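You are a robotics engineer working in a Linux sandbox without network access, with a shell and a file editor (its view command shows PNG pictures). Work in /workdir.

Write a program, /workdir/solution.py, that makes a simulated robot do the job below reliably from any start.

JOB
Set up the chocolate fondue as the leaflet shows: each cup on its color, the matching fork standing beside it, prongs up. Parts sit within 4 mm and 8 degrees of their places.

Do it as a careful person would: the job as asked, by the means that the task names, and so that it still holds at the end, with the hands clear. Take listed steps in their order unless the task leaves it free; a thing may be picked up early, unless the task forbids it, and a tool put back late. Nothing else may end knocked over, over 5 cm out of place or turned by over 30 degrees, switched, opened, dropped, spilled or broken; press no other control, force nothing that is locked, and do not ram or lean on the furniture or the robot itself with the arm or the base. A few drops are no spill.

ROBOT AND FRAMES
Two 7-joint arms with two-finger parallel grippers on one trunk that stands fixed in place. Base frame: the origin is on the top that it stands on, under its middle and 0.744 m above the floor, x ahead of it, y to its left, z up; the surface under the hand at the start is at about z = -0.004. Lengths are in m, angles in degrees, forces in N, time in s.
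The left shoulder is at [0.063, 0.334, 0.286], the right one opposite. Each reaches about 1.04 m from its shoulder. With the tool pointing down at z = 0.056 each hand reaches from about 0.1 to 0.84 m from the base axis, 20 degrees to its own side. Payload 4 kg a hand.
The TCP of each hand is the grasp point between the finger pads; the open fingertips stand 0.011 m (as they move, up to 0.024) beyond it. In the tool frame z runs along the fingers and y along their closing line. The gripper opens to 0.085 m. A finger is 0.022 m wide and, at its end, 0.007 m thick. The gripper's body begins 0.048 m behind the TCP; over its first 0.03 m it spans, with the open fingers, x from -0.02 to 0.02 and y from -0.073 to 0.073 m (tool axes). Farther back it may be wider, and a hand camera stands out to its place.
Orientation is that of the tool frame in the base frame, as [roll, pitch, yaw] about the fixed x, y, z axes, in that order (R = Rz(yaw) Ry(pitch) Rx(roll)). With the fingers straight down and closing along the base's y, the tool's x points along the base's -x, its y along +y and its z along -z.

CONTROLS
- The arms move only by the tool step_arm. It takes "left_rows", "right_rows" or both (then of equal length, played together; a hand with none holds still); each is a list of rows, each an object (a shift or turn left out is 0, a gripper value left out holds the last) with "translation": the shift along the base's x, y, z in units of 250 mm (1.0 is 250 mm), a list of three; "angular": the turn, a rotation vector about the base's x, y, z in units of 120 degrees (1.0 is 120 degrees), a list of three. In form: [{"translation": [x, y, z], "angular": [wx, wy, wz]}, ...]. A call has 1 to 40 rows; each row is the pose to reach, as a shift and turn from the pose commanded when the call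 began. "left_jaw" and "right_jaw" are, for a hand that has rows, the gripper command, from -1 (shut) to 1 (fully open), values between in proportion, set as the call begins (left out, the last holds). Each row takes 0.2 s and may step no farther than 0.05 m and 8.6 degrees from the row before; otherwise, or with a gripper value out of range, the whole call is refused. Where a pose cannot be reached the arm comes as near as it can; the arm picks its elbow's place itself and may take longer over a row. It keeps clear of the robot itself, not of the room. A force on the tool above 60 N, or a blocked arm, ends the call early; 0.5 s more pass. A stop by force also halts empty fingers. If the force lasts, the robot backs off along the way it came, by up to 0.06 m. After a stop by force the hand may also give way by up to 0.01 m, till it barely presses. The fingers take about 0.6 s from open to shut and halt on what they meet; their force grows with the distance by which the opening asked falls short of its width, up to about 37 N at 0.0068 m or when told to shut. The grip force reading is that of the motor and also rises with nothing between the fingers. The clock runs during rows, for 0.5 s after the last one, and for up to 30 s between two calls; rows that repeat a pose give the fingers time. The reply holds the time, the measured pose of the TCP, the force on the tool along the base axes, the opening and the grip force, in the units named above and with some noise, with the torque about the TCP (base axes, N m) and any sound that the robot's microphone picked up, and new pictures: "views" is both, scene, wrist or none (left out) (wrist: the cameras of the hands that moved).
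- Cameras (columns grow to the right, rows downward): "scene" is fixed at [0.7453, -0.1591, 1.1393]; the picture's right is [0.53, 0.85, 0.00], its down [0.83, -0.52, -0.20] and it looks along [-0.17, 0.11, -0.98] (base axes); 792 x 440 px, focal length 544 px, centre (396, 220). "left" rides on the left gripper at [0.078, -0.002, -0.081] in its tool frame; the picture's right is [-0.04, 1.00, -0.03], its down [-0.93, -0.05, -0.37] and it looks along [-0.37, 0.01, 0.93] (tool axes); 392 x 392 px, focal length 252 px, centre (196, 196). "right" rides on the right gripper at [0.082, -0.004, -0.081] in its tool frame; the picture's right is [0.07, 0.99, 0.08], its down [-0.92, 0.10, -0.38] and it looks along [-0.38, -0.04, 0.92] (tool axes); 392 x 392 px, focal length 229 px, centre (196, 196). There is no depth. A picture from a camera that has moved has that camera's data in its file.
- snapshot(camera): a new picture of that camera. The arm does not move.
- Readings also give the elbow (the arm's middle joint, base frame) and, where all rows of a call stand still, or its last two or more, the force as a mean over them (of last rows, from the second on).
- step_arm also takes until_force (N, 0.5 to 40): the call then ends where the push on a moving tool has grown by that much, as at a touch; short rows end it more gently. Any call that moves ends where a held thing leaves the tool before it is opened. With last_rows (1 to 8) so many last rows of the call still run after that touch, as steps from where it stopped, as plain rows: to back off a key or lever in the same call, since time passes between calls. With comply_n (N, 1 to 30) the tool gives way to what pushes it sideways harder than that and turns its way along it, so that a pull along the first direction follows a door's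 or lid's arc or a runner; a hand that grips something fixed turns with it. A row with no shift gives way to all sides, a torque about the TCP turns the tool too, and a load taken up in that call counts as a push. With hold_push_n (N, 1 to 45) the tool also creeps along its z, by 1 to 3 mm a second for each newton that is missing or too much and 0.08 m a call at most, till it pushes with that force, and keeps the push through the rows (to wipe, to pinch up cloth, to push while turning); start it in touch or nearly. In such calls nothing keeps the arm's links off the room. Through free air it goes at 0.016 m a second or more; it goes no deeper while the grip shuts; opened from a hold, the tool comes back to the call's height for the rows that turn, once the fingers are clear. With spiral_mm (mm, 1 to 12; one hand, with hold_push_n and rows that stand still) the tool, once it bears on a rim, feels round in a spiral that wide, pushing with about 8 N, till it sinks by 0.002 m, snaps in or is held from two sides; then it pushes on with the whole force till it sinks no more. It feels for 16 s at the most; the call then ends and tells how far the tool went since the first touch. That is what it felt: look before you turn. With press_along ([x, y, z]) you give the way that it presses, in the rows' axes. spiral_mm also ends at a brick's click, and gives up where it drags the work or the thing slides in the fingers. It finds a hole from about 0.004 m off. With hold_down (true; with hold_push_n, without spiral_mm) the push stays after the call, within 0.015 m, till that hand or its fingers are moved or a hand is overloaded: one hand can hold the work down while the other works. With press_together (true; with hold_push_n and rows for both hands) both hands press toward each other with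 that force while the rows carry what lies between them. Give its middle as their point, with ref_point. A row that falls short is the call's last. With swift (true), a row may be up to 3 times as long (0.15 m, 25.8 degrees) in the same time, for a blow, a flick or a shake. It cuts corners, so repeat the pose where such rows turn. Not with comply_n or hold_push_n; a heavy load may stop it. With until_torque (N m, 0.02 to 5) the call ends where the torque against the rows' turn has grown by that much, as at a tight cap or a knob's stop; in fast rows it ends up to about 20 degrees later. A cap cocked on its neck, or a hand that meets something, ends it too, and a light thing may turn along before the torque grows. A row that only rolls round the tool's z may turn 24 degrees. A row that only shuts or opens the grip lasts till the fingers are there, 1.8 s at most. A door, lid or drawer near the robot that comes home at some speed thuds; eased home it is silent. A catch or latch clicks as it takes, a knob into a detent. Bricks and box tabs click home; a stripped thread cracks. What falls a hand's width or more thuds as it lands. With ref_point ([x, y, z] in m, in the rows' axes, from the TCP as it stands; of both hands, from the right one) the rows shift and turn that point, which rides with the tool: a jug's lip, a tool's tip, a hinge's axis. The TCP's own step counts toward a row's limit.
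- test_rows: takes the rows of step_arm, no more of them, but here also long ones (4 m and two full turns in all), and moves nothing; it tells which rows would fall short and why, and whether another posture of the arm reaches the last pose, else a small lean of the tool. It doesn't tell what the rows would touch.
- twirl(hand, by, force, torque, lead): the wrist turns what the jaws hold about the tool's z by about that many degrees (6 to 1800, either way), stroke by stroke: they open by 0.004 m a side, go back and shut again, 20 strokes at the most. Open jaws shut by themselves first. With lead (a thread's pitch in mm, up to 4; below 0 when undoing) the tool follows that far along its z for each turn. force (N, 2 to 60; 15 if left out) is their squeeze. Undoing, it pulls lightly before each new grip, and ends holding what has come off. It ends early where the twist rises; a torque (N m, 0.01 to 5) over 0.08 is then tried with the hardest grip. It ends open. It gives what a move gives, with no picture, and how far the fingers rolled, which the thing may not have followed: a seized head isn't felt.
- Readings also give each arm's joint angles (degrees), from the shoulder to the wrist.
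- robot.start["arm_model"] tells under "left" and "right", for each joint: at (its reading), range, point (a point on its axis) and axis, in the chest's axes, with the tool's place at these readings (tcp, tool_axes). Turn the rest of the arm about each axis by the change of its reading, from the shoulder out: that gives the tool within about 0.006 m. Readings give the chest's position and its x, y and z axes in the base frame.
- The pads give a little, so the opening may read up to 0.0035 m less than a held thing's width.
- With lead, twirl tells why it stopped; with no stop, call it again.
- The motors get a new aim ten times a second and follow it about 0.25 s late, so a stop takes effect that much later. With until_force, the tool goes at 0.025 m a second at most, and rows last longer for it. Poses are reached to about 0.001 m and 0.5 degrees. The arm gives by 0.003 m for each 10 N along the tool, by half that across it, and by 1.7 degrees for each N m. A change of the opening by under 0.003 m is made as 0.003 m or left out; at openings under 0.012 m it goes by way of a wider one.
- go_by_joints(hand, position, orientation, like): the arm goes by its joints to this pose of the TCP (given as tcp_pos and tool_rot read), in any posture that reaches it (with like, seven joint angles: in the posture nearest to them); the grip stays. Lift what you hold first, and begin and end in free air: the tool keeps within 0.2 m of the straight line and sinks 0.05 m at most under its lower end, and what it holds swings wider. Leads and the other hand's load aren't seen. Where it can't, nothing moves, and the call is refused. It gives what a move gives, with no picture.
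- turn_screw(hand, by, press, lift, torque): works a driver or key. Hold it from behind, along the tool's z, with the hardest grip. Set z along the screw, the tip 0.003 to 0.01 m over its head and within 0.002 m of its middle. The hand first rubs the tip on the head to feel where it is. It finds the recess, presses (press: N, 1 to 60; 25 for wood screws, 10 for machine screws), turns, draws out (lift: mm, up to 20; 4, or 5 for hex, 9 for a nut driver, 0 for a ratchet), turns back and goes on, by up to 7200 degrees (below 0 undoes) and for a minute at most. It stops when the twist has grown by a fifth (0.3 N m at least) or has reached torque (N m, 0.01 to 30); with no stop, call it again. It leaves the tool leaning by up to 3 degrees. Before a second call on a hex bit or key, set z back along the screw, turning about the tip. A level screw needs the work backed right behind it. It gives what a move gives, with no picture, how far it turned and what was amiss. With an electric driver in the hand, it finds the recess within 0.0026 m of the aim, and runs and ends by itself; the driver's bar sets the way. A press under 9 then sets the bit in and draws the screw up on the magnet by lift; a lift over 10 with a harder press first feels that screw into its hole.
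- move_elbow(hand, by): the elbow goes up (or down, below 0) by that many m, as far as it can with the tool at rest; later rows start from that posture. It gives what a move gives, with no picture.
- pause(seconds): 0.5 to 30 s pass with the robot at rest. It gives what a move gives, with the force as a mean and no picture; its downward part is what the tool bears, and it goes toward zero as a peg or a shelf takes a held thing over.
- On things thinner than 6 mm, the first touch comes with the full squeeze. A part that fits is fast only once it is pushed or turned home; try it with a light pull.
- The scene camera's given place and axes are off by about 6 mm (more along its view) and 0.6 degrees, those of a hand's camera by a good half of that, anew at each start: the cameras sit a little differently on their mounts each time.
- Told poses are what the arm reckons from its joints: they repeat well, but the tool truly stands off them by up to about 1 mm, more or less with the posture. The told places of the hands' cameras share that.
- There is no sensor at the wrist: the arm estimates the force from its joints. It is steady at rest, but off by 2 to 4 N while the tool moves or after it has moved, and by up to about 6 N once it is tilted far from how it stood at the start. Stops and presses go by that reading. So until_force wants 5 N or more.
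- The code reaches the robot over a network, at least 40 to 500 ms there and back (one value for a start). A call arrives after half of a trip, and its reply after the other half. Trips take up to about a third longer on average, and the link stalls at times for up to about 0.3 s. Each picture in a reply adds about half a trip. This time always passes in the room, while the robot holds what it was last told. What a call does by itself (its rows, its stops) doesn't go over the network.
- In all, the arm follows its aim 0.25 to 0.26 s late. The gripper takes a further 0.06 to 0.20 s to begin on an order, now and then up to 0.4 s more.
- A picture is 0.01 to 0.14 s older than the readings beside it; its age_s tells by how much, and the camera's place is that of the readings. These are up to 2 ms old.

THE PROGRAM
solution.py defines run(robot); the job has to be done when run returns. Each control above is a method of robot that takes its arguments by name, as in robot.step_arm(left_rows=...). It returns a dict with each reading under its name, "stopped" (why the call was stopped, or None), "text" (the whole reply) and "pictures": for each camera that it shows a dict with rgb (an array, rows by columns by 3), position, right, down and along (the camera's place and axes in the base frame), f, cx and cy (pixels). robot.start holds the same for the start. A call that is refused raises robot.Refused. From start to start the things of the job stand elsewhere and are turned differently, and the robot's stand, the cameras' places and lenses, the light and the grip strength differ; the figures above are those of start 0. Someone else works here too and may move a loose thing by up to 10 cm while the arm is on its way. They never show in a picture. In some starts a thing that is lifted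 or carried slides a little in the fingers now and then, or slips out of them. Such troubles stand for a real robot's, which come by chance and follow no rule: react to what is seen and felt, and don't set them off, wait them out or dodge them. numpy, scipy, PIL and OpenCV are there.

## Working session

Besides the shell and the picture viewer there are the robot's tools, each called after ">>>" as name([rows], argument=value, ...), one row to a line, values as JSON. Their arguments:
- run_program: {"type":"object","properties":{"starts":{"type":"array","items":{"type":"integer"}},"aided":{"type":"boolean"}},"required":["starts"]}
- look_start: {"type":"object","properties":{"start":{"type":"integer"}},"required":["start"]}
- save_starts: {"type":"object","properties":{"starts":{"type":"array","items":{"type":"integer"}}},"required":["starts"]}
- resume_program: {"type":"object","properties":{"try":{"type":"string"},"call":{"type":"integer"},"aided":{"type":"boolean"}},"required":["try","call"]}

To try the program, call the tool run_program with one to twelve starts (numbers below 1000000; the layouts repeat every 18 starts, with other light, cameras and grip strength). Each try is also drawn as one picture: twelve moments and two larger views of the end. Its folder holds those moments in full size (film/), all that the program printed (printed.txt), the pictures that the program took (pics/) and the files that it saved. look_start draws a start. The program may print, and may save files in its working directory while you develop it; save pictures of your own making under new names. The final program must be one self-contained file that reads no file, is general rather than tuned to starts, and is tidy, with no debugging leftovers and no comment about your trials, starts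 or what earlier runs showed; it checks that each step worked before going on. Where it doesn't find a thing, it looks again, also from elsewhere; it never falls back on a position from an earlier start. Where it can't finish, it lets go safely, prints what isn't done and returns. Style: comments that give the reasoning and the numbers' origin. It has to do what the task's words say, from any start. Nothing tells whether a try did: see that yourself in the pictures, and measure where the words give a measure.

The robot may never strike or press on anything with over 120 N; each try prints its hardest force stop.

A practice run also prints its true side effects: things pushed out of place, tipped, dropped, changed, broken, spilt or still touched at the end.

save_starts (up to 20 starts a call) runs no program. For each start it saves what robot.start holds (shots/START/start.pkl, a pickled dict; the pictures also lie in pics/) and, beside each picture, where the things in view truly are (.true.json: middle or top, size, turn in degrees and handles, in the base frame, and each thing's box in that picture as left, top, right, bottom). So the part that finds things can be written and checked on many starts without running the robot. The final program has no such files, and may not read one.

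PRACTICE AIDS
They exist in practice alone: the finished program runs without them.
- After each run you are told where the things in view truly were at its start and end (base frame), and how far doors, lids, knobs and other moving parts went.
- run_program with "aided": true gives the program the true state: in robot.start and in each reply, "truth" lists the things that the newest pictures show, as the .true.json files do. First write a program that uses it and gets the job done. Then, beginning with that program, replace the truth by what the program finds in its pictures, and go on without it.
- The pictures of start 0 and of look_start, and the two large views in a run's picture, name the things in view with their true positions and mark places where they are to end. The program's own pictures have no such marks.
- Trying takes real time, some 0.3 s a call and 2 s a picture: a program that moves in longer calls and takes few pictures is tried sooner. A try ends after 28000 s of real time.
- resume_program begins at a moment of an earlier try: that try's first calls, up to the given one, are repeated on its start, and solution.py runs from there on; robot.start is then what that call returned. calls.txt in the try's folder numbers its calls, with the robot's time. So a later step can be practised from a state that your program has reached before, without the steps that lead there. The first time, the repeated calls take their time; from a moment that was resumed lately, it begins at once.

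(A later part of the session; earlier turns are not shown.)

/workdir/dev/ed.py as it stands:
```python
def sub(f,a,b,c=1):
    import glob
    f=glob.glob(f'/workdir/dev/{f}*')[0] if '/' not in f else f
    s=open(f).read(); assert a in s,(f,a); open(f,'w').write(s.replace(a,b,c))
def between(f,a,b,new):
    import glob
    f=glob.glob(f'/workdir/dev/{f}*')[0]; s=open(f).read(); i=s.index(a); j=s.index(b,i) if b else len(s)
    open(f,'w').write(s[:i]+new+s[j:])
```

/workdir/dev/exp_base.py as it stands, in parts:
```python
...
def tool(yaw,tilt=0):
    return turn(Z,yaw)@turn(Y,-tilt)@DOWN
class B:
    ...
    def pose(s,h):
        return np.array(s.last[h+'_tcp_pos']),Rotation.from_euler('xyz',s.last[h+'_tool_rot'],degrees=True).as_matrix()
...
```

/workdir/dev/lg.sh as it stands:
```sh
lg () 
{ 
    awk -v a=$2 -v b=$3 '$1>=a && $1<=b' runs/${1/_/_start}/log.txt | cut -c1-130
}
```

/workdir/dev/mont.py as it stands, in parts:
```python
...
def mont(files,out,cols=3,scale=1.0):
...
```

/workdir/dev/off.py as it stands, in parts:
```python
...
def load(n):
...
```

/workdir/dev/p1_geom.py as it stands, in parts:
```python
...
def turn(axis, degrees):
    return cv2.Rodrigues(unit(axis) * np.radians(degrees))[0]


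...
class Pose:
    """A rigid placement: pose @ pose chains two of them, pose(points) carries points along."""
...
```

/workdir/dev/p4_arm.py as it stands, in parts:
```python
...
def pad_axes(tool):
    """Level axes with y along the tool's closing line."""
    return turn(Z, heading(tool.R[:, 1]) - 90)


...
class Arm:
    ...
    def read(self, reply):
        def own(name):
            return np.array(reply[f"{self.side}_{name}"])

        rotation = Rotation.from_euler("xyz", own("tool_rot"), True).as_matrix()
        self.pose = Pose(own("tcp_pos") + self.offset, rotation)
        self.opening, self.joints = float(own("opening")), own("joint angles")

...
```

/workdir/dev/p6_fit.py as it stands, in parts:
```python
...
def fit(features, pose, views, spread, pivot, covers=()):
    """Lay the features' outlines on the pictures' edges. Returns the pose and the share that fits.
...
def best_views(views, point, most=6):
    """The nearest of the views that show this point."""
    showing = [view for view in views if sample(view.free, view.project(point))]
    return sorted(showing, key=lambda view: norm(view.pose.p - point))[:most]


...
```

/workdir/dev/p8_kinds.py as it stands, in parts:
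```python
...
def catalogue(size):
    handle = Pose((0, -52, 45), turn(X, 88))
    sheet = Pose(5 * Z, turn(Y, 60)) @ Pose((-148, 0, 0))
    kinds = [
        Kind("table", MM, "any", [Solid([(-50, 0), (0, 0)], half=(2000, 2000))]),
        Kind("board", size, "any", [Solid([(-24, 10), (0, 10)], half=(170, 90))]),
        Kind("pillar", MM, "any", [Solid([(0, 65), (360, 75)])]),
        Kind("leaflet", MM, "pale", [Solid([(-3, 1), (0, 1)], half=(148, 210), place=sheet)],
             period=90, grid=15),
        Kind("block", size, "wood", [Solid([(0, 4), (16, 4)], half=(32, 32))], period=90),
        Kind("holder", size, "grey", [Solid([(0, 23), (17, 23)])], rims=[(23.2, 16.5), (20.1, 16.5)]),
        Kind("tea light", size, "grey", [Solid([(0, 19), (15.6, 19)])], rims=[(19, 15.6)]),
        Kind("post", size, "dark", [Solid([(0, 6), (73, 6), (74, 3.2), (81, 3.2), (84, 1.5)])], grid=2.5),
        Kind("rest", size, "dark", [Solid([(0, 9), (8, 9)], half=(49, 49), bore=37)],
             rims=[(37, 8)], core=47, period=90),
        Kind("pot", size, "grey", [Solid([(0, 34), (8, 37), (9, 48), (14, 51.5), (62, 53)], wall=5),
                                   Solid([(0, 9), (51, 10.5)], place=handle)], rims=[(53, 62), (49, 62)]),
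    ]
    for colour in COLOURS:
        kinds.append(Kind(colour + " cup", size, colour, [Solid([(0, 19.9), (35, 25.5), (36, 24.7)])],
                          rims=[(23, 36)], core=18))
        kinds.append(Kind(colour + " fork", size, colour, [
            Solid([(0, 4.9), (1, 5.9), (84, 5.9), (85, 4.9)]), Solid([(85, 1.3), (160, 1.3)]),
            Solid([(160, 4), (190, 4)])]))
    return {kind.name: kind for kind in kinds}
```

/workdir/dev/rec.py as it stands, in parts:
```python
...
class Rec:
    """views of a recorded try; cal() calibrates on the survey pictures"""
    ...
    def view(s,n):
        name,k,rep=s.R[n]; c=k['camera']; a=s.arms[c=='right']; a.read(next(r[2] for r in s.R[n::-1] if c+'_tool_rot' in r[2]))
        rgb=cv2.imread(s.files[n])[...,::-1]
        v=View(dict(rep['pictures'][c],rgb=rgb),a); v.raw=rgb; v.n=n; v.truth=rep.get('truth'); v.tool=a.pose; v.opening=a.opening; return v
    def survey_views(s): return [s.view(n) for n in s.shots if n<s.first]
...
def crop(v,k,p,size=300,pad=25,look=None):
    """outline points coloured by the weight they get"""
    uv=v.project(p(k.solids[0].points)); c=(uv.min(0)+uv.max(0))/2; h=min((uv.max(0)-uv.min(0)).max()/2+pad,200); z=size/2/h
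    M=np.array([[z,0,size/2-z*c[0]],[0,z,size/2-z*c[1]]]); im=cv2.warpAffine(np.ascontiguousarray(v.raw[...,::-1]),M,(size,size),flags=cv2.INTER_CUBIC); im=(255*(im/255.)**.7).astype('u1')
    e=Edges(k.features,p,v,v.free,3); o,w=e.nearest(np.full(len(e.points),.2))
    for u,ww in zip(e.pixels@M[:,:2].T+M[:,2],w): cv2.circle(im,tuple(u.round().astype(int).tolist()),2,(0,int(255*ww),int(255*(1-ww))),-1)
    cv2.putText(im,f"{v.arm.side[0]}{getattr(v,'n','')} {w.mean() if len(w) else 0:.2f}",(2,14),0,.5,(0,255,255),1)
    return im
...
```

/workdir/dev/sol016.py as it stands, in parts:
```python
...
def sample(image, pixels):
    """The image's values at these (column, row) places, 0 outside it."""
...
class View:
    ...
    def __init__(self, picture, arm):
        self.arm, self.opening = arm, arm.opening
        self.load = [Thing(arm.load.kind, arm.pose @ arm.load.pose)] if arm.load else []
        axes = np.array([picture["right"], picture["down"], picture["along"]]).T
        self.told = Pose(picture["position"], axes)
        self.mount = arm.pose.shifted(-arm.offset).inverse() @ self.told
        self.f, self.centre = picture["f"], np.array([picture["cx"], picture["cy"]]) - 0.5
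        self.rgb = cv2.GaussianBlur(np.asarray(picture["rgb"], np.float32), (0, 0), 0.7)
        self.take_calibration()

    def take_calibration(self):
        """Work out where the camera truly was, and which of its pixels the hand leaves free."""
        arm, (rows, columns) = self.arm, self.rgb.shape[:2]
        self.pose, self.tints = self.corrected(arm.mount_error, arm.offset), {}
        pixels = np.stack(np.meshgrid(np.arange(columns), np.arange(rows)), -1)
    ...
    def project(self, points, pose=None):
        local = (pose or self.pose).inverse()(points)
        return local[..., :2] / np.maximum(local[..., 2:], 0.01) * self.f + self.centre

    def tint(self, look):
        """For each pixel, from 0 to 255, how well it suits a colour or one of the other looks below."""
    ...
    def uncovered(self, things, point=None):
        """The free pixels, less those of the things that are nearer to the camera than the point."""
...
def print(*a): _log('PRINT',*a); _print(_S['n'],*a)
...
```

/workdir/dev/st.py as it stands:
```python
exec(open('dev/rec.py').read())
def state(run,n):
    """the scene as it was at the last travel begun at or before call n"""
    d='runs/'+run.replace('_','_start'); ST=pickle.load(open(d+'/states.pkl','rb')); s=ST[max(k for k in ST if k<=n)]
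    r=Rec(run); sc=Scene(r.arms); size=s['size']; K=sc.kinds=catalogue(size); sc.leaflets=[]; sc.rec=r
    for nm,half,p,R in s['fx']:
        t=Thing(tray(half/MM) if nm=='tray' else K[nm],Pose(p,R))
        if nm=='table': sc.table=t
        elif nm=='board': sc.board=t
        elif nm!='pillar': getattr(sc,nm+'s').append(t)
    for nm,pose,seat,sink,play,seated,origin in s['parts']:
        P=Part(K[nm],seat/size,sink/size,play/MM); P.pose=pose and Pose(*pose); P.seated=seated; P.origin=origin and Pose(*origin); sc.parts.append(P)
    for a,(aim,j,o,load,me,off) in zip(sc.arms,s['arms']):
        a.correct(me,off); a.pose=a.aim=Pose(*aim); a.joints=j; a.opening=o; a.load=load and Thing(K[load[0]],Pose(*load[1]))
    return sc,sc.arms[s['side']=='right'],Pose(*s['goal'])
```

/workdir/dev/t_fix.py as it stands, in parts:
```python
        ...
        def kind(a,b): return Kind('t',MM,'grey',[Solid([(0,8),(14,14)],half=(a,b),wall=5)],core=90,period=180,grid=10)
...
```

```bash
cd /workdir && cat > dev/grips.py <<'E'
import sys,re,glob
for d in sorted(sum([glob.glob(f'runs/{r}_start*') for r in sys.argv[1:]],[])):
    cur=None; rows=[]
    for l in open(d+'/log.txt'):
        w=l.split()
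        if 'TAKE' in l or 'ALIGN' in l: cur=dict(n=w[0],name=re.sub(r' (left|right).*','',' '.join(w[3:])),g=[],f=[],sd=0); rows.append(cur)
        if cur is None: continue
        if 'SET_DOWN' in l: cur['sd']=1
        if 'fit check_grip' in l and not cur['sd']: cur['g'].append((float(w[4]),re.sub(' +',' ',l[l.index('['):].strip()).replace('[ ','[')))
        if 'feel left' in l and cur['g'] and not cur['sd']: cur['f'].append(round(float(w[4])-7,1))
    for r in rows:
        if r['g'] and r['f'] and (r['g'][1][0]>r['g'][0][0]+.07 or len(r['f'])>1 or abs(r['f'][0])>2):
            print(d[5:].replace('start',''),r['n'],r['name'],r['g'][0][0],*r['g'][1],'F',*r['f'][:7],'..%d'%len(r['f']) if len(r['f'])>7 else '',r['f'][-1] if len(r['f'])>7 else '')
E
python3 dev/grips.py 020 021 | grep -v "^020_60 [0-9]\{4\}"
```

```text
020_50 307 blue fork 0.82 0.82 [0.5 -0.1 1.5] [0. -1.6 -0.1] F 18.9 19.5 19.3 19.3 19.6 19.5 19.5 ..21 18.9
020_50 533 yellow fork 0.71 0.84 [-8.5 0.5 3. ] [-0. 13. -0.1] F 0.1  
020_50 662 purple cup 0.56 0.55 [0.6 0.1 1.3] [-0. 0.4 0. ] F 3.7 3.4 1.6  
020_51 66 red cup 0.38 0.46 [2.9 0.1 -2.7] [-0. -0.2 -0. ] F -0.4  
020_51 100 yellow cup 0.49 0.58 [2.9 0.5 -3.1] [0. 0.4 0. ] F 0.2  
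020_51 275 rest 0.28 0.4 [1.7 -0.1 -2. ] [0. 1. -0.] F 0.5  
020_52 224 post 0.57 0.64 [-5.4 0.2 6.2] [-0. 1.7 0. ] F -0.5  
020_53 102 yellow cup 0.6 0.67 [3.2 -0.2 -4. ] [0. 0.6 -0. ] F 0.4  
020_53 154 purple cup 0.4 0.54 [-0.7 -0. 1.8] [0. -8.6 0. ] F -0.6  
020_53 314 blue fork 0.7 0.84 [-5.9 0.5 1.7] [-0.1 7.9 0. ] F 0.1  
020_55 275 rest 0.32 0.42 [-3. -0.2 4.1] [0. 5.4 -0. ] F -0.5  
020_56 84 orange cup 0.51 0.59 [4. 0. -4.] [-0. -0.4 0. ] F -0.7  
020_56 102 yellow cup 0.58 0.65 [3.2 -0. -3.4] [0. 0.4 -0. ] F -0.1  
020_56 374 rest 0.25 0.34 [1. -0.2 -2.5] [-0. 0.1 0. ] F 0.7  
020_57 275 rest 0.21 0.35 [-3.9 0. 4.7] [-0. 6.3 -0. ] F 0.0  
020_57 294 pot 0.37 0.33 [-1.6 -1.5 0.1] [1. -2. -0.1] F 6.7 0.1  
020_58 101 yellow cup 0.43 0.52 [6.2 -0.1 -3.2] [0. -3.5 -0. ] F 0.3  
020_58 312 blue fork 0.65 0.74 [-2.6 0.2 -0.1] [0. 6.1 0. ] F -0.7  
020_58 357 purple fork 0.33 0.52 [-0.2 -0.2 -1.4] [0. 2.3 -0. ] F 17.1 17.1 17.2 17.5 17.1 17.0 16.9 ..8 0.7
020_59 66 red cup 0.28 0.49 [5. 0.4 -4.8] [-0. -0.6 0. ] F -0.1  
020_59 155 purple cup 0.49 0.6 [3.5 0.1 -3.9] [-0.1 -0.1 -0. ] F -0.4  
020_59 302 rest 0.32 0.52 [1.2 -0. -2.1] [0. 0.2 -0. ] F -0.2  
020_60 64 red cup 0.46 0.61 [3.3 0.2 -4.6] [-0. 1.8 -0. ] F 0.0  
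020_60 83 orange cup 0.46 0.54 [2.5 0.2 -3.7] [-0. 0.9 -0. ] F 0.7  
020_60 103 yellow cup 0.57 0.65 [2.9 0.5 -2.9] [-0. -0.8 0. ] F 0.1  
020_60 426 orange fork 0.76 0.78 [4.3 -0.1 3.3] [0. -4.2 -0. ] F 2.0 2.0  
020_60 867 blue cup 0.39 0.53 [-6.5 0.2 10.7] [0. 4.1 0. ] F 4.5 4.4 8.4 9.0 4.5 4.4 4.5 ..21 8.4
020_61 82 orange cup 0.43 0.58 [3.3 0.4 -4.1] [-0. 1.1 -0. ] F 0.2  
020_61 99 yellow cup 0.52 0.62 [3. 0.1 -3.2] [0. -0.7 0. ] F -0.1  
020_61 268 rest 0.31 0.48 [-4.4 -0.2 5.3] [0. 4.7 -0. ] F 0.4  
020_72 143 orange cup 0.39 0.5 [2.7 0.2 -0.2] [-0. 0.4 -0. ] F 2.9  
020_72 367 blue fork 0.58 0.7 [-6.4 -0.2 6.8] [0. 7.3 -0. ] F -1.1  
020_72 441 green fork 0.53 0.69 [0. 0.3 -3.9] [0.1 1.5 0.1] F -2.1  
020_72 498 red fork 0.86 0.88 [-2.1 -0.2 1.8] [-0. 0.7 0.1] F 17.8 17.7 18.0 17.8 17.9 18.0 18.0 ..11 1.5
021_43 287 pot 0.35 0.52 [-1.8 1.6 5.7] [-1.4 2.8 1.4] F 7.1 5.7 5.4 5.6 8.5 11.5 8.2 ..38 10.6
021_43 536 yellow fork 0.7 0.8 [-4.9 0.1 4.6] [-0. 2.7 -0. ] F 16.4 16.3 16.2 16.0 16.2 -0.5  
021_43 603 purple fork 0.52 0.61 [-3.1 0.1 1.8] [0. 3.6 0. ] F 16.9 16.7 17.0 16.6 17.2 16.7 16.9 ..13 0.6
021_52 154 purple cup 0.47 0.55 [2.5 0. -4. ] [0. 1. 0.] F 0.0  
021_52 242 post 0.42 0.74 [-7.7 0.2 4.3] [-0. -0.6 0. ] F 11.0 11.0 11.1 11.1 11.3 11.5 -4.2  
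021_60 83 orange cup 0.45 0.54 [2.3 -0.5 -3.4] [0. 0.8 -0. ] F 0.1  
021_60 207 post 0.71 0.73 [-3.7 -0.3 3. ] [0.1 1. -0. ] F 13.4 0.1  
021_60 247 post 0.49 0.61 [0.3 0. 2.4] [0. -0.1 -0. ] F -0.5  
021_60 280 rest 0.23 0.46 [-2.4 -0.1 4.3] [-0. -0.2 0. ] F 1.8  
021_60 369 yellow fork 0.77 0.85 [-1.2 0.2 -1.4] [-0.1 0.8 -0.1] F 3.6 3.1  
021_60 394 red fork 0.46 0.52 [-0.2 -0. -1.8] [0. 3.3 0. ] F 15.6 15.7 15.7 15.7 15.9 -1.0  
021_62 225 holder 0.69 0.71 [-1.1 -0.2 3.7] [0. -0. -0.] F 2.3 2.3  
021_62 312 post 0.43 0.51 [-3.9 -0.1 3.4] [0.1 -8.9 0. ] F -0.1  
021_62 396 rest 0.34 0.4 [1.8 -0. -2.4] [0. 0.5 -0. ] F 0.7 -7.1 -6.6  
021_63 67 red cup 0.1 0.47 [1.9 -0.1 5. ] [-0. -0.9 -0. ] F 2.7 2.6  
021_64 64 red cup 0.22 0.37 [0.5 -0.2 2.8] [-0. 9.5 0. ] F -0.2  
021_64 100 yellow cup 0.48 0.58 [2.7 0.2 -5.3] [-0.1 0.2 -0. ] F 0.3  
021_64 153 purple cup 0.38 0.47 [2.9 -0. -4.4] [0. -0.4 -0. ] F -0.4  
021_65 66 red cup 0.51 0.6 [3.3 -0.4 -4. ] [0.1 0. 0. ] F -0.2  
021_65 84 orange cup 0.41 0.49 [2.8 0.1 -3.7] [-0. 1.6 -0. ] F 1.2  
021_65 101 yellow cup 0.52 0.6 [1.9 0. -3.1] [0. -1. 0.] F 0.7  
021_65 204 post 0.43 0.54 [-1.9 -0.2 2. ] [0. -1.3 0. ] F -0.3  
021_66 292 pot 0.44 0.69 [-1.2 -1.6 6.8] [1.4 -2.2 -2.6] F 5.7 4.9 5.1 9.4 4.7 10.1 4.8 ..23 3.8
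021_66 419 purple fork 0.73 0.79 [-3.3 0. 2.3] [-0.1 1.3 0.1] F 17.2 18.2 0.8  
021_66 472 yellow fork 0.62 0.63 [-1.7 0.3 0.5] [-0.1 3. 0.1] F 17.8 17.5 0.8  
```

```bash
cd /workdir && cat > /tmp/t.py <<'E'
exec(open('dev/st.py').read())
sc,arm,_=state('021_62',70); r=sc.rec; V=r.survey_views(); k=sc.kinds['pot']
c=np.array([.43,.195,0])+turn(Z,-107)@(0,25*k.size,0); p=Pose((c[0],c[1],sc.table.pose.p[2]+4*k.size),turn(Z,-107))
near=best_views(V,p(k.middle),12); print(fit(k.features,p,near[:6],(2,2,2,0,0,0),p)[1],len(near))
ims=[]
for v in near[:8]:
    ims.append(crop(v,k,p,250)); px=v.project(p(k.middle)); hsv=cv2.cvtColor(v.rgb,cv2.COLOR_RGB2HSV); print(v.n,sample(hsv,px).round(2),sample(v.tint('grey'),px))
mont(ims,'/tmp/m.png',4,1)
E
OMP_NUM_THREADS=1 python3 /tmp/t.py
```

```text
0.7266313631214034 9
13 [ 38.87   0.5  106.83] 40
11 [39.46  0.52 91.76] 24
15 [ 40.05   0.51 102.12] 34
51 [45.92  0.41 98.1 ] 116
47 [ 43.32   0.42 105.85] 111
66 [44.25  0.43 99.55] 98
34 [ 39.09   0.51 106.9 ] 36
54 [ 50.38   0.29 160.77] 223
```

View /tmp/m.png

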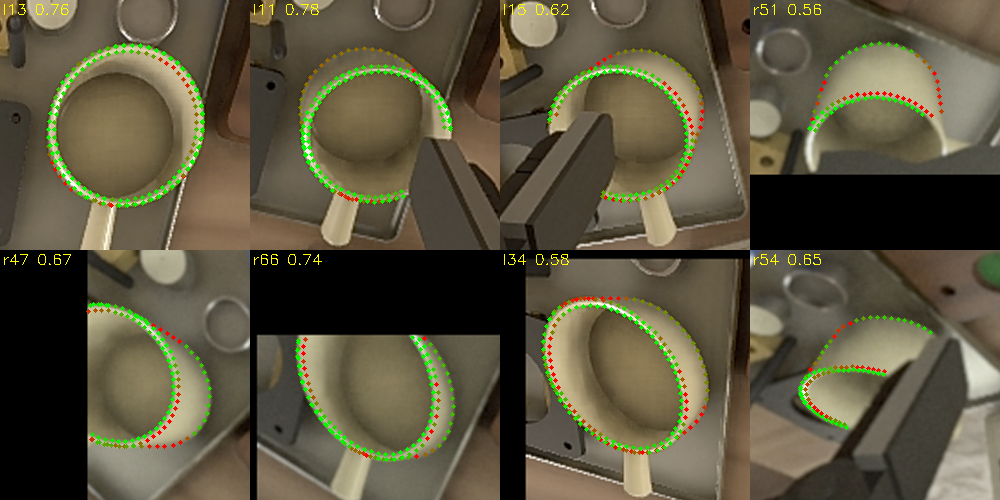

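```bash
cd /workdir && ls shots | tr '\n' ' '; ls shots/1; ls pics | head -5; python3 -c "
import json,glob
f=sorted(glob.glob('shots/1/**/*left*.true.json',recursive=True)); print(f); print(str(json.load(open(f[0])))[:900])"; ls -d runs/0[12]*/ | tr '\n' ' ' | sed 's/runs\///g; s/_start/_/g; s/\///g'
```

```text
0 1 10 11 12 13 14 15 16 17 18 19 2 20 21 22 23 24 25 26 27 28 29 3 30 31 32 33 34 35 36 4 5 54 6 7 8 9 pics
start.pkl
m.png
m2.png
o1.png
o2.png
['shots/1/pics/000_left.true.json']
{'time_s': 0.0, 'things': [{'name': 'fondue board', 'centre': [0.437, 0.044, 0.004], 'size': [0.339, 0.188, 0.023], 'yaw': 102.0, 'tilt': 0, 'foot_top_z': [-0.007, 0.016], 'box': [44, 84, 251, 209]}, {'name': 'candle holder', 'centre': [0.599, 0.212, 0.001], 'size': [0.043, 0.043, 0.016], 'yaw': 126.0, 'tilt': 0, 'foot_top_z': [-0.007, 0.009], 'box': [224, 220, 245, 241]}, {'name': 'tea light', 'centre': [0.473, 0.383, 0.004], 'size': [0.036, 0.036, 0.015], 'yaw': -114.0, 'tilt': 0, 'foot_top_z': [-0.003, 0.012], 'box': [322, 174, 344, 195]}, {'name': 'stand post', 'centre': [0.475, 0.428, 0.036], 'size': [0.011, 0.011, 0.079], 'yaw': -134.0, 'tilt': 0, 'foot_top_z': [-0.003, 0.076], 'box': [354, 185, 379, 207]}, {'name': 'stand post', 'centre': [0.437, 0.417, 0.036], 'size': [0.011, 0.011, 0.079], 'yaw': -7.0, 'tilt': 0, 'foot_top_z': [-0.003, 0.076], 'box': [356, 166, 382, 186]}, {'nam
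010_0 011_91 012_91 012_92 013_100 013_101 013_102 013_106 013_107 013_94 013_96 014_0 014_5 015_37 015_38 015_39 015_40 015_42 015_43 016_44 016_45 016_46 016_47 016_48 016_49 017_48 018_48 019_48 020_50 020_51 020_52 020_53 020_55 020_56 020_57 020_58 020_59 020_60 020_61 020_72 021_43 021_52 021_60 021_62 021_63 021_64 021_65 021_66 
```

```bash
cd /workdir && cat > dev/t_margin.py <<'E'
exec(open('dev/st.py').read())
for run in sys.argv[1:]:
    sc,arm,_=state(run,Rec(run).first+1); r=sc.rec; V=r.survey_views(); out={}
    fing=[]
    for a in sc.arms:
        c=np.mean([v.rgb[cv2.erode(1-v.free,np.ones((15,15),'u1'))>0].mean(0) for v in V if v.arm is a],0); fing.append((c/c[1])[::2].round(2))
    for p in sc.parts:
        if not p.pose: continue
        t=vis=0
        for v in V:
            px=v.project(p.pose(p.kind.core)); t+=(sample(v.tint(p.kind.look)*v.free,px)/255).sum(); vis+=sample(v.free,px).sum().item()
        s=fit(p.kind.features,p.pose,best_views(V,p.centre),(1,1,1,0,0,0),p.pose)[1]
        out.setdefault(p.sort,[]).append((t/vis,s,t/len(p.kind.core),p.kind.name[0]))
    print(run,*fing,*[f"{k}:{min(v)[3] if k in('cup','fork') else ''}{min(v)[0]*100:.0f}/{min(x[2] for x in v):.1f}/{min(x[1] for x in v)*100:.0f}" for k,v in out.items()],flush=True)
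E
export OMP_NUM_THREADS=1; (python3 dev/t_margin.py 016_44 016_45 016_46 016_47 016_48 016_49 020_50 020_51 020_53 020_55 020_56 020_57 > /tmp/a.txt 2>&1 &  python3 dev/t_margin.py 020_58 020_59 020_60 020_61 020_72 021_43 021_52 021_62 021_63 021_64 021_65 021_66 > /tmp/b.txt 2>&1; wait); cat /tmp/a.txt /tmp/b.txt
```

```text
016_44 [1.04 0.86] [1.25 0.87] cup:g86/2.7/56 holder:100/9.0/70 light:100/7.0/83 post:100/3.0/71 rest:84/4.5/62 pot:83/6.7/83 fork:g100/5.0/71
016_45 [1.07 0.91] [1.13 0.89] cup:g67/2.0/51 holder:97/9.7/66 light:100/7.0/84 post:100/5.0/66 rest:81/3.9/66 pot:94/6.6/81 fork:r81/4.0/73
016_46 [1.18 0.83] [1.07 0.72] cup:p93/3.0/50 holder:100/5.0/63 light:105/4.2/79 post:100/3.0/58 rest:76/4.2/59 pot:83/6.6/80 fork:o86/3.0/56
016_47 [1.17 0.82] [1.16 0.81] cup:r88/3.0/59 holder:100/6.0/69 light:100/6.0/74 post:100/4.0/65 rest:85/3.7/62 pot:75/4.5/81 fork:r100/6.0/81
016_48 [1.06 0.9 ] [1.1  0.77] cup:p77/2.9/57 holder:100/6.0/70 light:100/7.0/85 post:100/5.0/62 rest:96/4.7/68 pot:98/6.9/82 fork:o96/4.0/68
016_49 [1.27 0.83] [1.23 0.88] cup:g85/2.7/58 holder:95/4.7/63 light:83/4.1/74 post:100/4.0/63 rest:86/4.2/60 pot:49/2.0/79 fork:r90/5.0/76
020_50 [1.14 0.82] [1.16 0.88] cup:y84/2.7/52 holder:99/6.9/68 light:100/6.0/84 post:89/2.7/53 rest:79/3.8/50 pot:61/4.9/78 fork:y91/6.4/50
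020_51 [1.09 0.9 ] [1.14 0.73] cup:g74/2.2/48 holder:100/6.0/69 light:100/5.0/81 post:100/4.0/72 rest:80/4.0/57 pot:89/5.3/82 fork:r98/6.0/70
020_53 [1.24 0.89] [1.19 0.82] cup:o78/3.0/55 holder:100/8.0/66 light:98/7.8/83 post:100/4.0/66 rest:96/4.0/67 pot:75/5.2/82 fork:o97/6.0/79
020_55 [1.07 0.88] [1.12 0.84] cup:r84/2.7/51 holder:100/7.0/62 light:100/5.0/81 post:91/3.8/62 rest:80/3.8/54 pot:77/5.4/75 fork:r99/5.0/76
020_56 [1.16 0.87] [1.17 0.86] cup:y83/2.5/50 holder:100/6.0/66 light:100/6.0/81 post:88/3.0/58 rest:78/3.9/59 pot:81/7.3/83 fork:r99/6.0/68
020_57 [1.15 0.84] [1.16 0.75] cup:p81/2.7/55 holder:100/6.0/64 light:100/6.0/82 post:97/4.9/63 rest:82/4.5/61 pot:74/6.7/83 fork:r98/3.9/71
020_58 [1.27 0.74] [1.19 0.78] cup:g66/2.3/57 holder:77/4.6/53 light:94/5.7/78 post:100/3.0/55 rest:88/4.8/64 pot:48/2.4/71 fork:p92/6.4/65
020_59 [1.02 0.88] [1.03 0.89] cup:o66/2.2/53 holder:100/6.0/70 light:100/6.0/83 post:100/5.0/64 rest:84/3.9/63 pot:82/4.1/83 fork:r100/5.0/83
020_60 [1.15 0.75] [1.05 0.83] cup:g81/2.4/60 holder:99/8.9/71 light:100/15.0/72 post:90/6.0/68 rest:91/4.8/71 pot:54/2.7/79 fork:r99/5.4/70
020_61 [1.06 0.77] [1.18 0.76] cup:y84/3.5/59 holder:99/7.9/72 light:100/7.0/84 post:100/5.0/71 rest:91/3.6/70 pot:69/2.8/86 fork:r97/5.0/79
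020_72 [1.12 0.84] [1.18 0.86] cup:g83/2.7/50 holder:100/13.0/72 light:99/10.9/76 post:93/3.7/69 rest:90/5.1/70 pot:77/8.5/81 fork:y99/5.0/66
021_43 [1.05 0.84] [1.09 0.85] cup:y75/3.2/55 holder:100/8.0/67 light:100/7.0/84 post:99/5.0/69 rest:100/3.8/67 pot:99/4.0/86 fork:r100/6.0/77
021_52 [1.15 0.78] [1.16 0.91] cup:o64/2.8/45 holder:97/6.8/57 light:91/4.5/79 post:71/2.1/51 rest:75/4.4/60 pot:61/6.1/76 fork:g96/6.9/82
021_62 [1.21 0.74] [1.12 0.77] cup:y87/2.9/55 holder:79/8.7/63 light:87/7.9/78 post:92/4.9/47 rest:73/4.4/54 fork:b74/3.7/41
021_63 [1.17 0.7 ] [1.46 0.7 ] cup:g67/2.0/59 holder:85/7.6/51 light:77/5.4/76 post:99/4.0/58 rest:82/3.7/65 pot:47/2.3/70 fork:p73/5.6/51
021_64 [1.07 0.8 ] [1.12 0.86] cup:r73/2.7/47 holder:100/8.0/67 light:100/6.0/80 post:99/3.0/64 rest:72/4.3/64 pot:92/6.4/83 fork:g98/4.0/62
021_65 [1.1  0.89] [1.22 0.79] cup:o81/2.8/57 holder:100/7.0/70 light:96/6.7/75 post:100/4.0/63 rest:72/3.2/53 pot:82/5.7/80 fork:b100/6.0/71
021_66 [1.06 0.83] [1.11 0.92] cup:p73/2.4/55 holder:100/6.0/64 light:100/8.0/84 post:100/4.0/64 rest:95/4.1/70 pot:96/7.7/80 fork:p86/4.6/51
```

```bash
cd /workdir && cat > /tmp/t.py <<'E'
exec(open('dev/st.py').read())
for run in sys.argv[1:]:
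    sc,arm,_=state(run,Rec(run).first+1); r=sc.rec; V=r.survey_views(); o=[]
    for a in sc.arms:
        col=lambda v:(lambda c:(c/c[1])[::2])(np.median(v.rgb[v.free==0],0))
        C=np.array([col(v) for v in V if v.arm is a]); 
        # tray colour as the reference
        T=[]
        for v in V:
            if v.arm is a:
                free=v.uncovered([p for p in sc.parts if p.pose]+sc.blocks)
                for t in sc.trays:
                    g=np.stack(np.meshgrid(np.linspace(-.12,.12,20),np.linspace(-.09,.09,20),[.004]),-1).reshape(-1,3); px=v.project(t.pose(g)); T+=list(sample(v.rgb,px)[sample(free,px)>0])
        T=np.median(T,0); G=np.mean([v.rgb[v.free>0].mean(0) for v in V if v.arm is a],0)
        o+=[f"{C.mean(0).round(2)}±{C.std(0).round(2)} tray{(T/T[1])[::2].round(2)} all{(G/G[1])[::2].round(2)}"]
    print(run,*o,flush=True)
E
export OMP_NUM_THREADS=1; (python3 /tmp/t.py 016_44 016_45 016_46 016_48 016_49 020_53  > /tmp/a.txt 2>&1 &  python3 /tmp/t.py 020_58 020_59 020_60 021_43 021_62 021_63 021_66 > /tmp/b.txt 2>&1; wait); cat /tmp/a.txt /tmp/b.txt
```

```text
016_44 [1.   0.86]±[0.01 0.02] tray[1.   0.87] all[1.2  0.76] [1.22 0.9 ]±[0.03 0.02] tray[1.16 0.91] all[1.36 0.8 ]
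016_45 [1.05 0.91]±[0.02 0.02] tray[1.03 0.92] all[1.21 0.81] [1.1  0.89]±[0.05 0.05] tray[1.04 0.94] all[1.25 0.83]
016_46 [1.17 0.89]±[0.02 0.03] tray[1.15 0.91] all[1.27 0.66] [1.05 0.79]±[0.03 0.03] tray[1.04 0.8 ] all[1.17 0.59]
016_48 [1.02 0.97]±[0.04 0.04] tray[1.03 0.99] all[1.17 0.75] [1.09 0.79]±[0.04 0.04] tray[1.01 0.89] all[1.14 0.65]
016_49 [1.26 0.81]±[0.06 0.03] tray[1.2  0.86] all[1.41 0.81] [1.21 0.9 ]±[0.05 0.04] tray[1.15 0.92] all[1.34 0.86]
020_53 [1.2  0.93]±[0.03 0.04] tray[1.17 0.97] all[1.4  0.78] [1.19 0.83]±[0.06 0.05] tray[1.12 0.88] all[1.32 0.72]
020_58 [1.26 0.73]±[0.08 0.03] tray[1.16 0.76] all[1.38 0.66] [1.21 0.76]±[0.08 0.04] tray[1.05 0.88] all[1.28 0.72]
020_59 [1.03 0.87]±[0.01 0.02] tray[1.03 0.85] all[1.18 0.7 ] [1.   0.95]±[0.03 0.03] tray[0.99 0.91] all[1.15 0.79]
020_60 [1.13 0.77]±[0.05 0.03] tray[1.1  0.81] all[1.25 0.64] [1.06 0.82]±[0.02 0.03] tray[1.04 0.87] all[1.15 0.7 ]
021_43 [1.04 0.85]±[0.03 0.04] tray[0.98 0.92] all[1.12 0.7 ] [1.12 0.85]±[0.04 0.05] tray[1.02 0.95] all[1.17 0.69]
021_62 [1.19 0.72]±[0.04 0.03] tray[1.18 0.69] all[1.36 0.68] [1.09 0.76]±[0.03 0.04] tray[1.09 0.77] all[1.24 0.73]
021_63 [1.16 0.68]±[0.05 0.05] tray[1.12 0.77] all[1.29 0.64] [1.58 0.59]±[0.12 0.07] tray[1.28 0.8 ] all[1.55 0.65]
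021_66 [1.04 0.82]±[0.04 0.04] tray[1.   0.86] all[1.16 0.78] [1.1  0.91]±[0.05 0.05] tray[1.02 0.98] all[1.2  0.89]
```

```bash
cd /workdir && python3 - <<'E'
exec(open('dev/ed.py').read())
sub('p5','''        self.take_calibration()

    def take_calibration''','''        self.take_calibration()
        # The grey fingers show the colour cast, mixed with some glow from the wooden table.
        fingers = np.median(self.rgb[self.free == 0], 0) + 1
        self.rgb *= (np.array([1.05, 1, 0.9]) * fingers[1] / fingers) ** 0.6

    def take_calibration''')
sub('p8','''rims=[(53, 62), (49, 62)]),''','''
             rims=[(53, 62), (49, 62)], core=50),''')
sub('p8','place=handle)], \n','place=handle)],\n')
sub('/workdir/dev/t_margin.py',"        if not p.pose: continue","        if not p.pose: p.pose=Pose((.4525,.188,sc.table.pose.p[2]+.0038))")
E
export OMP_NUM_THREADS=1; (python3 dev/t_margin.py 016_44 016_45 016_46 016_47 016_48 016_49 020_50 020_51 020_53 020_55 020_56 020_57 > /tmp/a.txt 2>&1 &  python3 dev/t_margin.py 020_58 020_59 020_60 020_61 020_72 021_43 021_52 021_62 021_63 021_64 021_65 021_66 > /tmp/b.txt 2>&1; wait); cat /tmp/a.txt /tmp/b.txt | sed 's/\[.*\]//'
```

```text
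016_44  cup:r89/2.7/56 holder:100/9.0/70 light:100/7.0/83 post:100/3.0/71 rest:84/4.5/62 pot:98/8.0/83 fork:g100/5.0/68
016_45  cup:g67/2.0/51 holder:97/9.7/66 light:100/7.0/84 post:100/5.0/66 rest:81/3.9/66 pot:96/6.3/81 fork:r80/4.0/71
016_46  cup:r93/3.0/47 holder:100/5.0/63 light:105/4.2/80 post:100/3.0/60 rest:76/4.2/59 pot:98/7.9/80 fork:o85/2.9/48
016_47  cup:r83/3.0/57 holder:100/6.0/70 light:100/6.0/75 post:100/4.0/66 rest:85/3.7/62 pot:96/5.9/82 fork:r99/6.0/81
016_48  cup:p81/2.7/59 holder:100/6.0/69 light:100/7.0/85 post:100/5.0/62 rest:96/4.7/68 pot:97/7.4/82 fork:o93/4.0/65
016_49  cup:o91/2.9/60 holder:100/5.0/65 light:97/4.9/80 post:100/4.0/65 rest:86/4.2/60 pot:91/6.4/82 fork:r72/4.3/66
020_50  cup:y84/2.7/49 holder:100/7.0/68 light:100/6.0/84 post:92/2.7/56 rest:79/3.8/51 pot:95/7.1/80 fork:y84/5.9/47
020_51  cup:g75/2.3/51 holder:100/6.0/69 light:100/5.0/81 post:100/4.0/72 rest:80/4.0/57 pot:97/6.6/82 fork:r94/5.9/72
020_53  cup:o80/3.0/57 holder:100/8.0/66 light:98/7.8/83 post:100/4.0/67 rest:95/4.0/67 pot:94/6.4/82 fork:o96/6.0/77
020_55  cup:r85/2.7/51 holder:100/7.0/61 light:100/5.0/81 post:90/3.7/62 rest:81/3.8/54 pot:91/7.9/75 fork:r98/5.0/75
020_56  cup:y83/2.5/47 holder:100/6.0/67 light:100/6.0/82 post:88/3.0/60 rest:78/3.9/59 pot:96/6.9/83 fork:r98/5.9/66
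020_57  cup:o77/2.8/51 holder:100/6.0/64 light:100/6.0/83 post:99/5.0/64 rest:83/4.6/61 pot:96/7.4/84 fork:r90/3.6/63
020_58  cup:g66/2.3/58 holder:98/5.9/58 light:100/6.0/82 post:100/3.0/60 rest:88/4.8/65 pot:91/5.1/82 fork:o91/6.3/74
020_59  cup:o68/2.3/54 holder:100/6.0/70 light:100/6.0/83 post:100/5.0/64 rest:84/3.9/63 pot:93/6.5/83 fork:p100/5.0/83
020_60  cup:g81/2.4/57 holder:100/9.0/72 light:100/15.0/72 post:91/6.0/70 rest:91/4.8/71 pot:92/6.1/84 fork:o100/5.3/70
020_61  cup:y84/3.5/59 holder:100/8.0/72 light:100/7.0/85 post:100/5.0/72 rest:91/3.6/71 pot:98/4.7/87 fork:y97/4.8/78
020_72  cup:r80/2.6/48 holder:100/13.0/73 light:99/10.9/76 post:96/3.8/69 rest:90/5.1/70 pot:94/8.8/81 fork:y94/4.8/60
021_43  cup:y73/3.2/53 holder:100/8.0/67 light:100/7.0/85 post:99/5.0/69 rest:100/3.8/68 pot:100/5.8/86 fork:o97/6.0/76
021_52  cup:o64/2.8/46 holder:100/7.0/60 light:100/5.0/82 post:76/2.3/55 rest:76/4.4/60 pot:93/8.6/80 fork:g96/6.9/82
021_62  cup:y89/3.0/55 holder:100/11.0/68 light:100/9.0/84 post:93/5.0/58 rest:74/4.5/55 pot:83/7.1/81 fork:y74/3.7/50
021_63  cup:g70/2.1/64 holder:100/9.0/58 light:100/7.0/85 post:100/4.0/62 rest:83/3.7/67 pot:92/6.4/80 fork:r88/6.0/67
021_64  cup:r82/2.8/52 holder:100/8.0/68 light:100/6.0/80 post:100/3.0/65 rest:72/4.3/64 pot:100/8.2/83 fork:g98/4.0/61
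021_65  cup:o82/2.8/56 holder:100/7.0/70 light:100/7.0/77 post:100/4.0/63 rest:72/3.3/53 pot:96/7.7/82 fork:r99/6.0/63
021_66  cup:p74/2.3/53 holder:100/6.0/64 light:100/8.0/84 post:100/4.0/65 rest:95/4.1/70 pot:97/7.1/80 fork:o86/4.5/45
```

```bash
cd /workdir && sed -i 's/\[1.05, 1, 0.9\]/[1.12, 1, 0.83]/' dev/p5_view.py
export OMP_NUM_THREADS=1; (python3 dev/t_margin.py 016_45 016_46 016_49 020_50 020_56 020_57 > /tmp/a.txt 2>&1 &  python3 dev/t_margin.py 020_58 020_72 021_52 021_62 021_63 021_66 > /tmp/b.txt 2>&1; wait); cat /tmp/a.txt /tmp/b.txt | sed 's/\[.*\]//'
```

```text
016_45  cup:g67/2.0/49 holder:97/9.7/66 light:100/7.0/84 post:100/5.0/65 rest:82/4.0/67 pot:88/5.7/80 fork:r82/4.0/73
016_46  cup:r93/2.9/49 holder:100/5.0/63 light:105/4.2/79 post:99/3.0/58 rest:76/4.2/59 pot:89/7.1/79 fork:o86/3.0/55
016_49  cup:p89/2.9/60 holder:97/4.9/64 light:91/4.6/78 post:100/4.0/64 rest:86/4.2/60 pot:82/5.7/82 fork:r72/4.3/66
020_50  cup:y84/2.7/52 holder:98/6.9/67 light:100/6.0/84 post:87/2.6/53 rest:79/3.8/50 pot:82/6.2/77 fork:y89/6.3/50
020_56  cup:y83/2.5/50 holder:100/6.0/66 light:100/6.0/81 post:86/3.0/57 rest:77/3.9/59 pot:87/6.3/82 fork:r100/6.0/68
020_57  cup:o81/2.8/55 holder:100/6.0/64 light:100/6.0/82 post:98/4.9/62 rest:83/4.5/61 pot:88/6.7/83 fork:r94/3.7/68
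020_58  cup:g67/2.3/58 holder:90/5.4/55 light:100/6.0/81 post:100/3.0/59 rest:88/4.8/65 pot:77/4.4/79 fork:o94/6.6/72
020_72  cup:g84/2.7/52 holder:100/13.0/72 light:96/10.6/75 post:93/3.7/68 rest:90/5.1/70 pot:82/7.7/79 fork:y97/4.9/65
021_52  cup:o71/2.8/49 holder:100/7.0/58 light:97/4.8/81 post:72/2.2/53 rest:76/4.4/60 pot:82/7.7/78 fork:g96/7.0/81
021_62  cup:y88/2.9/57 holder:94/10.3/67 light:99/8.9/83 post:93/5.0/55 rest:74/4.5/55 pot:68/5.8/78 fork:y77/3.9/48
021_63  cup:g70/2.1/65 holder:100/9.0/54 light:99/6.9/83 post:100/4.0/61 rest:83/3.7/67 pot:80/5.6/78 fork:r93/6.0/64
021_66  cup:p72/2.5/54 holder:100/6.0/63 light:100/8.0/84 post:100/4.0/64 rest:95/4.1/70 pot:87/6.3/78 fork:p86/4.8/52
```

```bash
cd /workdir && cat > dev/t_grip.py <<'E'
exec(open('dev/st.py').read())
import re
for run in sys.argv[1:]:
    cur=None; rows=[]
    for l in open('runs/'+run.replace('_','_start')+'/log.txt'):
        w=l.split()
        if 'TAKE' in l or 'ALIGN' in l: cur=dict(g=[],f=[],sd=0); rows.append(cur)
        if cur is None: continue
        if 'SET_DOWN' in l: cur['sd']=1
        if 'fit check_grip' in l and not cur['sd']: cur['g'].append(int(w[0]))
        if 'feel left' in l and cur['g'] and not cur['sd']: cur['f'].append(int(w[0]))
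    for r in rows:
        if not(r['g'] and r['f']) or r['g'][0]>620: continue
        n=r['g'][0]; sc,arm,_=state(run,n); v=sc.rec.view(n); kind=arm.load.kind; tool=arm.pose; held=tool@arm.load.pose
        part=next(p for p in sc.parts if p.pose is None and p.kind is kind)
        # where the part must have been in the hand, from the pose at which it went in
        arm.read(sc.rec.R[r['f'][-1]][2]); e=(sc.board.pose@part.seat).p-(arm.pose@arm.load.pose).p; e=e@pad_axes(arm.pose)
        pivot=Pose(tool.p,pad_axes(tool))
        firm=(1,2,1,2.5,1,2) if kind.name=='pot' else (.4,.2,.4,.1,.3,.1)
        R=[fit(kind.features+kind.pointer,held,[v],s,pivot) for s in (firm,np.maximum(firm,(0,0,5,0,0,0)),np.maximum(firm,(0,0,5,0,4,0)))]
        f=lambda p:((p.p-held.p)@pivot.R*1000)[::2].round(1)
        if max(R[1][1],R[2][1])>R[0][1]+.1 or abs(e[2])>.002 or len(r['f'])>2:
            print(run,n,kind.name,f'{R[0][1]:.2f}',f(R[0][0]),f'| {R[1][1]:.2f}',f(R[1][0]),f'| {R[2][1]:.2f}',f(R[2][0]),'TRUE',(e[::2]*1000).round(1),len(r['f']),flush=True)
E
export OMP_NUM_THREADS=1; (python3 dev/t_grip.py 020_50 020_51 020_53 020_55 020_56 020_57 020_58 020_59 020_60 020_61 > /tmp/a.txt 2>&1 &  python3 dev/t_grip.py 020_72 021_43 021_52 021_60 021_62 021_63 021_64 021_65 021_66 > /tmp/b.txt 2>&1; wait); cat /tmp/a.txt /tmp/b.txt | sed 's/  */ /g; s/\[ /[/g'
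```

```text
020_50 322 blue fork 0.83 [0.3 0.2] | 0.83 [0.1 0.4] | 0.83 [2.9 -0.6] TRUE [0.3 -19.6] 21
020_51 365 orange fork 0.48 [-0.1 -0.1] | 0.48 [-0.2 -0.2] | 0.59 [8.5 0.3] TRUE [-0.1 0.3] 1
020_53 166 purple cup 0.41 [-0.6 -0.1] | 0.45 [0.5 1.5] | 0.52 [4.5 -0.8] TRUE [-0.1 0.4] 1
020_53 331 blue fork 0.70 [-0.1 -0.2] | 0.71 [0. -0.3] | 0.85 [-4.4 0.8] TRUE [-0.9 -0.3] 1
020_56 386 rest 0.21 [0.2 0.1] | 0.35 [-0.4 2. ] | 0.35 [-0.4 2. ] TRUE [-0.2 0.2] 1
020_58 330 blue fork 0.63 [0.6 -0.4] | 0.66 [-0. -2.3] | 0.74 [-7. -0.7] TRUE [0.5 0.2] 1
020_58 372 purple fork 0.33 [0.4 -0.1] | 0.37 [-0.4 -3.9] | 0.54 [-2.5 -1.7] TRUE [-1.2 -0.7] 8
020_59 313 rest 0.32 [-0.2 -0. ] | 0.52 [-0.9 1.7] | 0.53 [-1.1 1.7] TRUE [0.8 0. ] 1
020_60 442 orange fork 0.72 [0.1 0.2] | 0.74 [0.1 -1.9] | 0.75 [2.6 -2.5] TRUE [-0.1 -2.1] 2
020_61 390 red fork 0.72 [0.1 -0. ] | 0.76 [-0.1 -1.2] | 0.72 [6. -2.2] TRUE [0.6 -2. ] 1
020_72 156 orange cup 0.40 [-1. -0.8] | 0.49 [-0.3 -2.5] | 0.48 [0.4 -2.6] TRUE [-0.7 -3.6] 1
020_72 455 green fork 0.54 [0.6 -0.2] | 0.51 [0.4 -2.3] | 0.57 [-8.9 -0.4] TRUE [0.1 2. ] 1
020_72 518 red fork 0.85 [0.3 0.2] | 0.86 [0.3 0.5] | 0.86 [2.7 0.2] TRUE [3.8 -0.8] 11
021_43 298 pot 0.33 [-0.8 -2.3] | 0.39 [-0.8 -5.4] | 0.49 [-2.7 -6.2] TRUE [5.8 -14.7] 38
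021_43 554 yellow fork 0.70 [-0.3 0.1] | 0.73 [-0.4 -2.2] | 0.81 [-4.2 -1.3] TRUE [-2.8 0.1] 6
021_52 256 post 0.41 [0.5 0.1] | 0.50 [0.4 2.7] | 0.66 [5.9 0.9] TRUE [7.1 -0.2] 7
021_60 259 post 0.46 [-0.7 -0.4] | 0.61 [-0. -2.7] | 0.61 [-0. -2.7] TRUE [-0.9 -0. ] 1
021_60 293 rest 0.23 [-0.8 -0.4] | 0.36 [0.7 -3.8] | 0.39 [0.9 -3.6] TRUE [0. -2.7] 1
021_60 388 yellow fork 0.77 [0.5 -0.1] | 0.81 [0. -2.6] | 0.81 [-0.1 -2.6] TRUE [0.2 -3. ] 2
021_60 415 red fork 0.45 [0.3 -0.2] | 0.50 [0.2 -1.2] | 0.52 [-3.6 -1.1] TRUE [-2. 0.8] 6
021_62 237 holder 0.70 [-0.9 -1.1] | 0.71 [0.2 -2.6] | 0.71 [0.1 -2.5] TRUE [-0.2 -3.4] 2
021_62 406 rest 0.41 [-0.8 0.9] | 0.42 [-1.3 1.6] | 0.28 [-0.8 -4.6] TRUE [-107.5 -235.7] 3
021_63 80 red cup 0.10 [-0.5 -0.3] | 0.48 [-0.4 -6.8] | 0.50 [1.1 -7.1] TRUE [-1.4 -7. ] 2
021_64 77 red cup 0.24 [-0.5 -0.1] | 0.23 [-0.2 -0.9] | 0.37 [-6.3 -3. ] TRUE [0. -0.1] 1
021_66 305 pot 0.57 [-1.7 -4.1] | 0.54 [0.7 -7.2] | 0.53 [1.4 -8.2] TRUE [1.7 -8.7] 23
021_66 437 purple fork 0.75 [0. 0.1] | 0.77 [-0.1 1.9] | 0.79 [2.4 0.5] TRUE [2.5 -0.1] 3
021_66 489 yellow fork 0.58 [-0.2 -0.2] | 0.59 [-0.1 -0.3] | 0.60 [-2. 0.1] TRUE [1.7 -0.8] 3
```

```bash
cd /workdir && . dev/lg.sh; lg 021_52 60 70 | grep "post\|block\|TAKE"; lg 021_52 200 296 | grep "TAKE\|take"; cat > /tmp/t.py <<'E'
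exec(open('dev/st.py').read())
sc,arm,_=state('021_52',244); r=sc.rec; V=r.survey_views()
p=[p for p in sc.parts if p.sort=='post' and not p.seated][0]; print(p.centre)
n=[k for k in r.shots if k>243][0]; v=r.view(n)
near=best_views(V,p.centre)
mont([crop(v,p.kind,p.pose,300,30) for v in near[:5]+[v]],'/tmp/m.png',3,1)
E
OMP_NUM_THREADS=1 python3 /tmp/t.py
```

```text
  66   120   find post [0.81, 0.6, 0.56, 0.52, 0.48, 0.44] [0.549 0.478 0.039]
  66   120   find block [0.59, 0.43, 0.27] [0.59  0.445 0.007]
  66   120 TAKE red cup left [0.653 0.376 0.015] tilt 0
 208   378 TAKE post left [0.549 0.478 0.038] tilt 0
 211   382   fit take 0.67 v1 [-0.2 -0.2 -0. ] [0. 0. 0.]
 225   403 TAKE post left [0.567 0.428 0.038] tilt 0
 228   407   fit take 0.59 v1 [-0.5 -0.3  0. ] [0. 0. 0.]
 242   429 TAKE post left [0.608 0.43  0.038] tilt 0
 246   435   fit take 0.45 v1 [ 2.2 -1.8  0. ] [0. 0. 0.]
 275   475 TAKE post left [0.613 0.463 0.038] tilt 0
 278   479   fit take 0.60 v1 [ 0.9  0.2 -0. ] [0. 0. 0.]
 292   500 TAKE rest left [0.466 0.457 0.009] tilt 0
 296   506   fit take 0.66 v1 [ 0.3  0.7 -0.1] [0.  0.  0.5]
[0.60774812 0.43016458 0.03796778]
```

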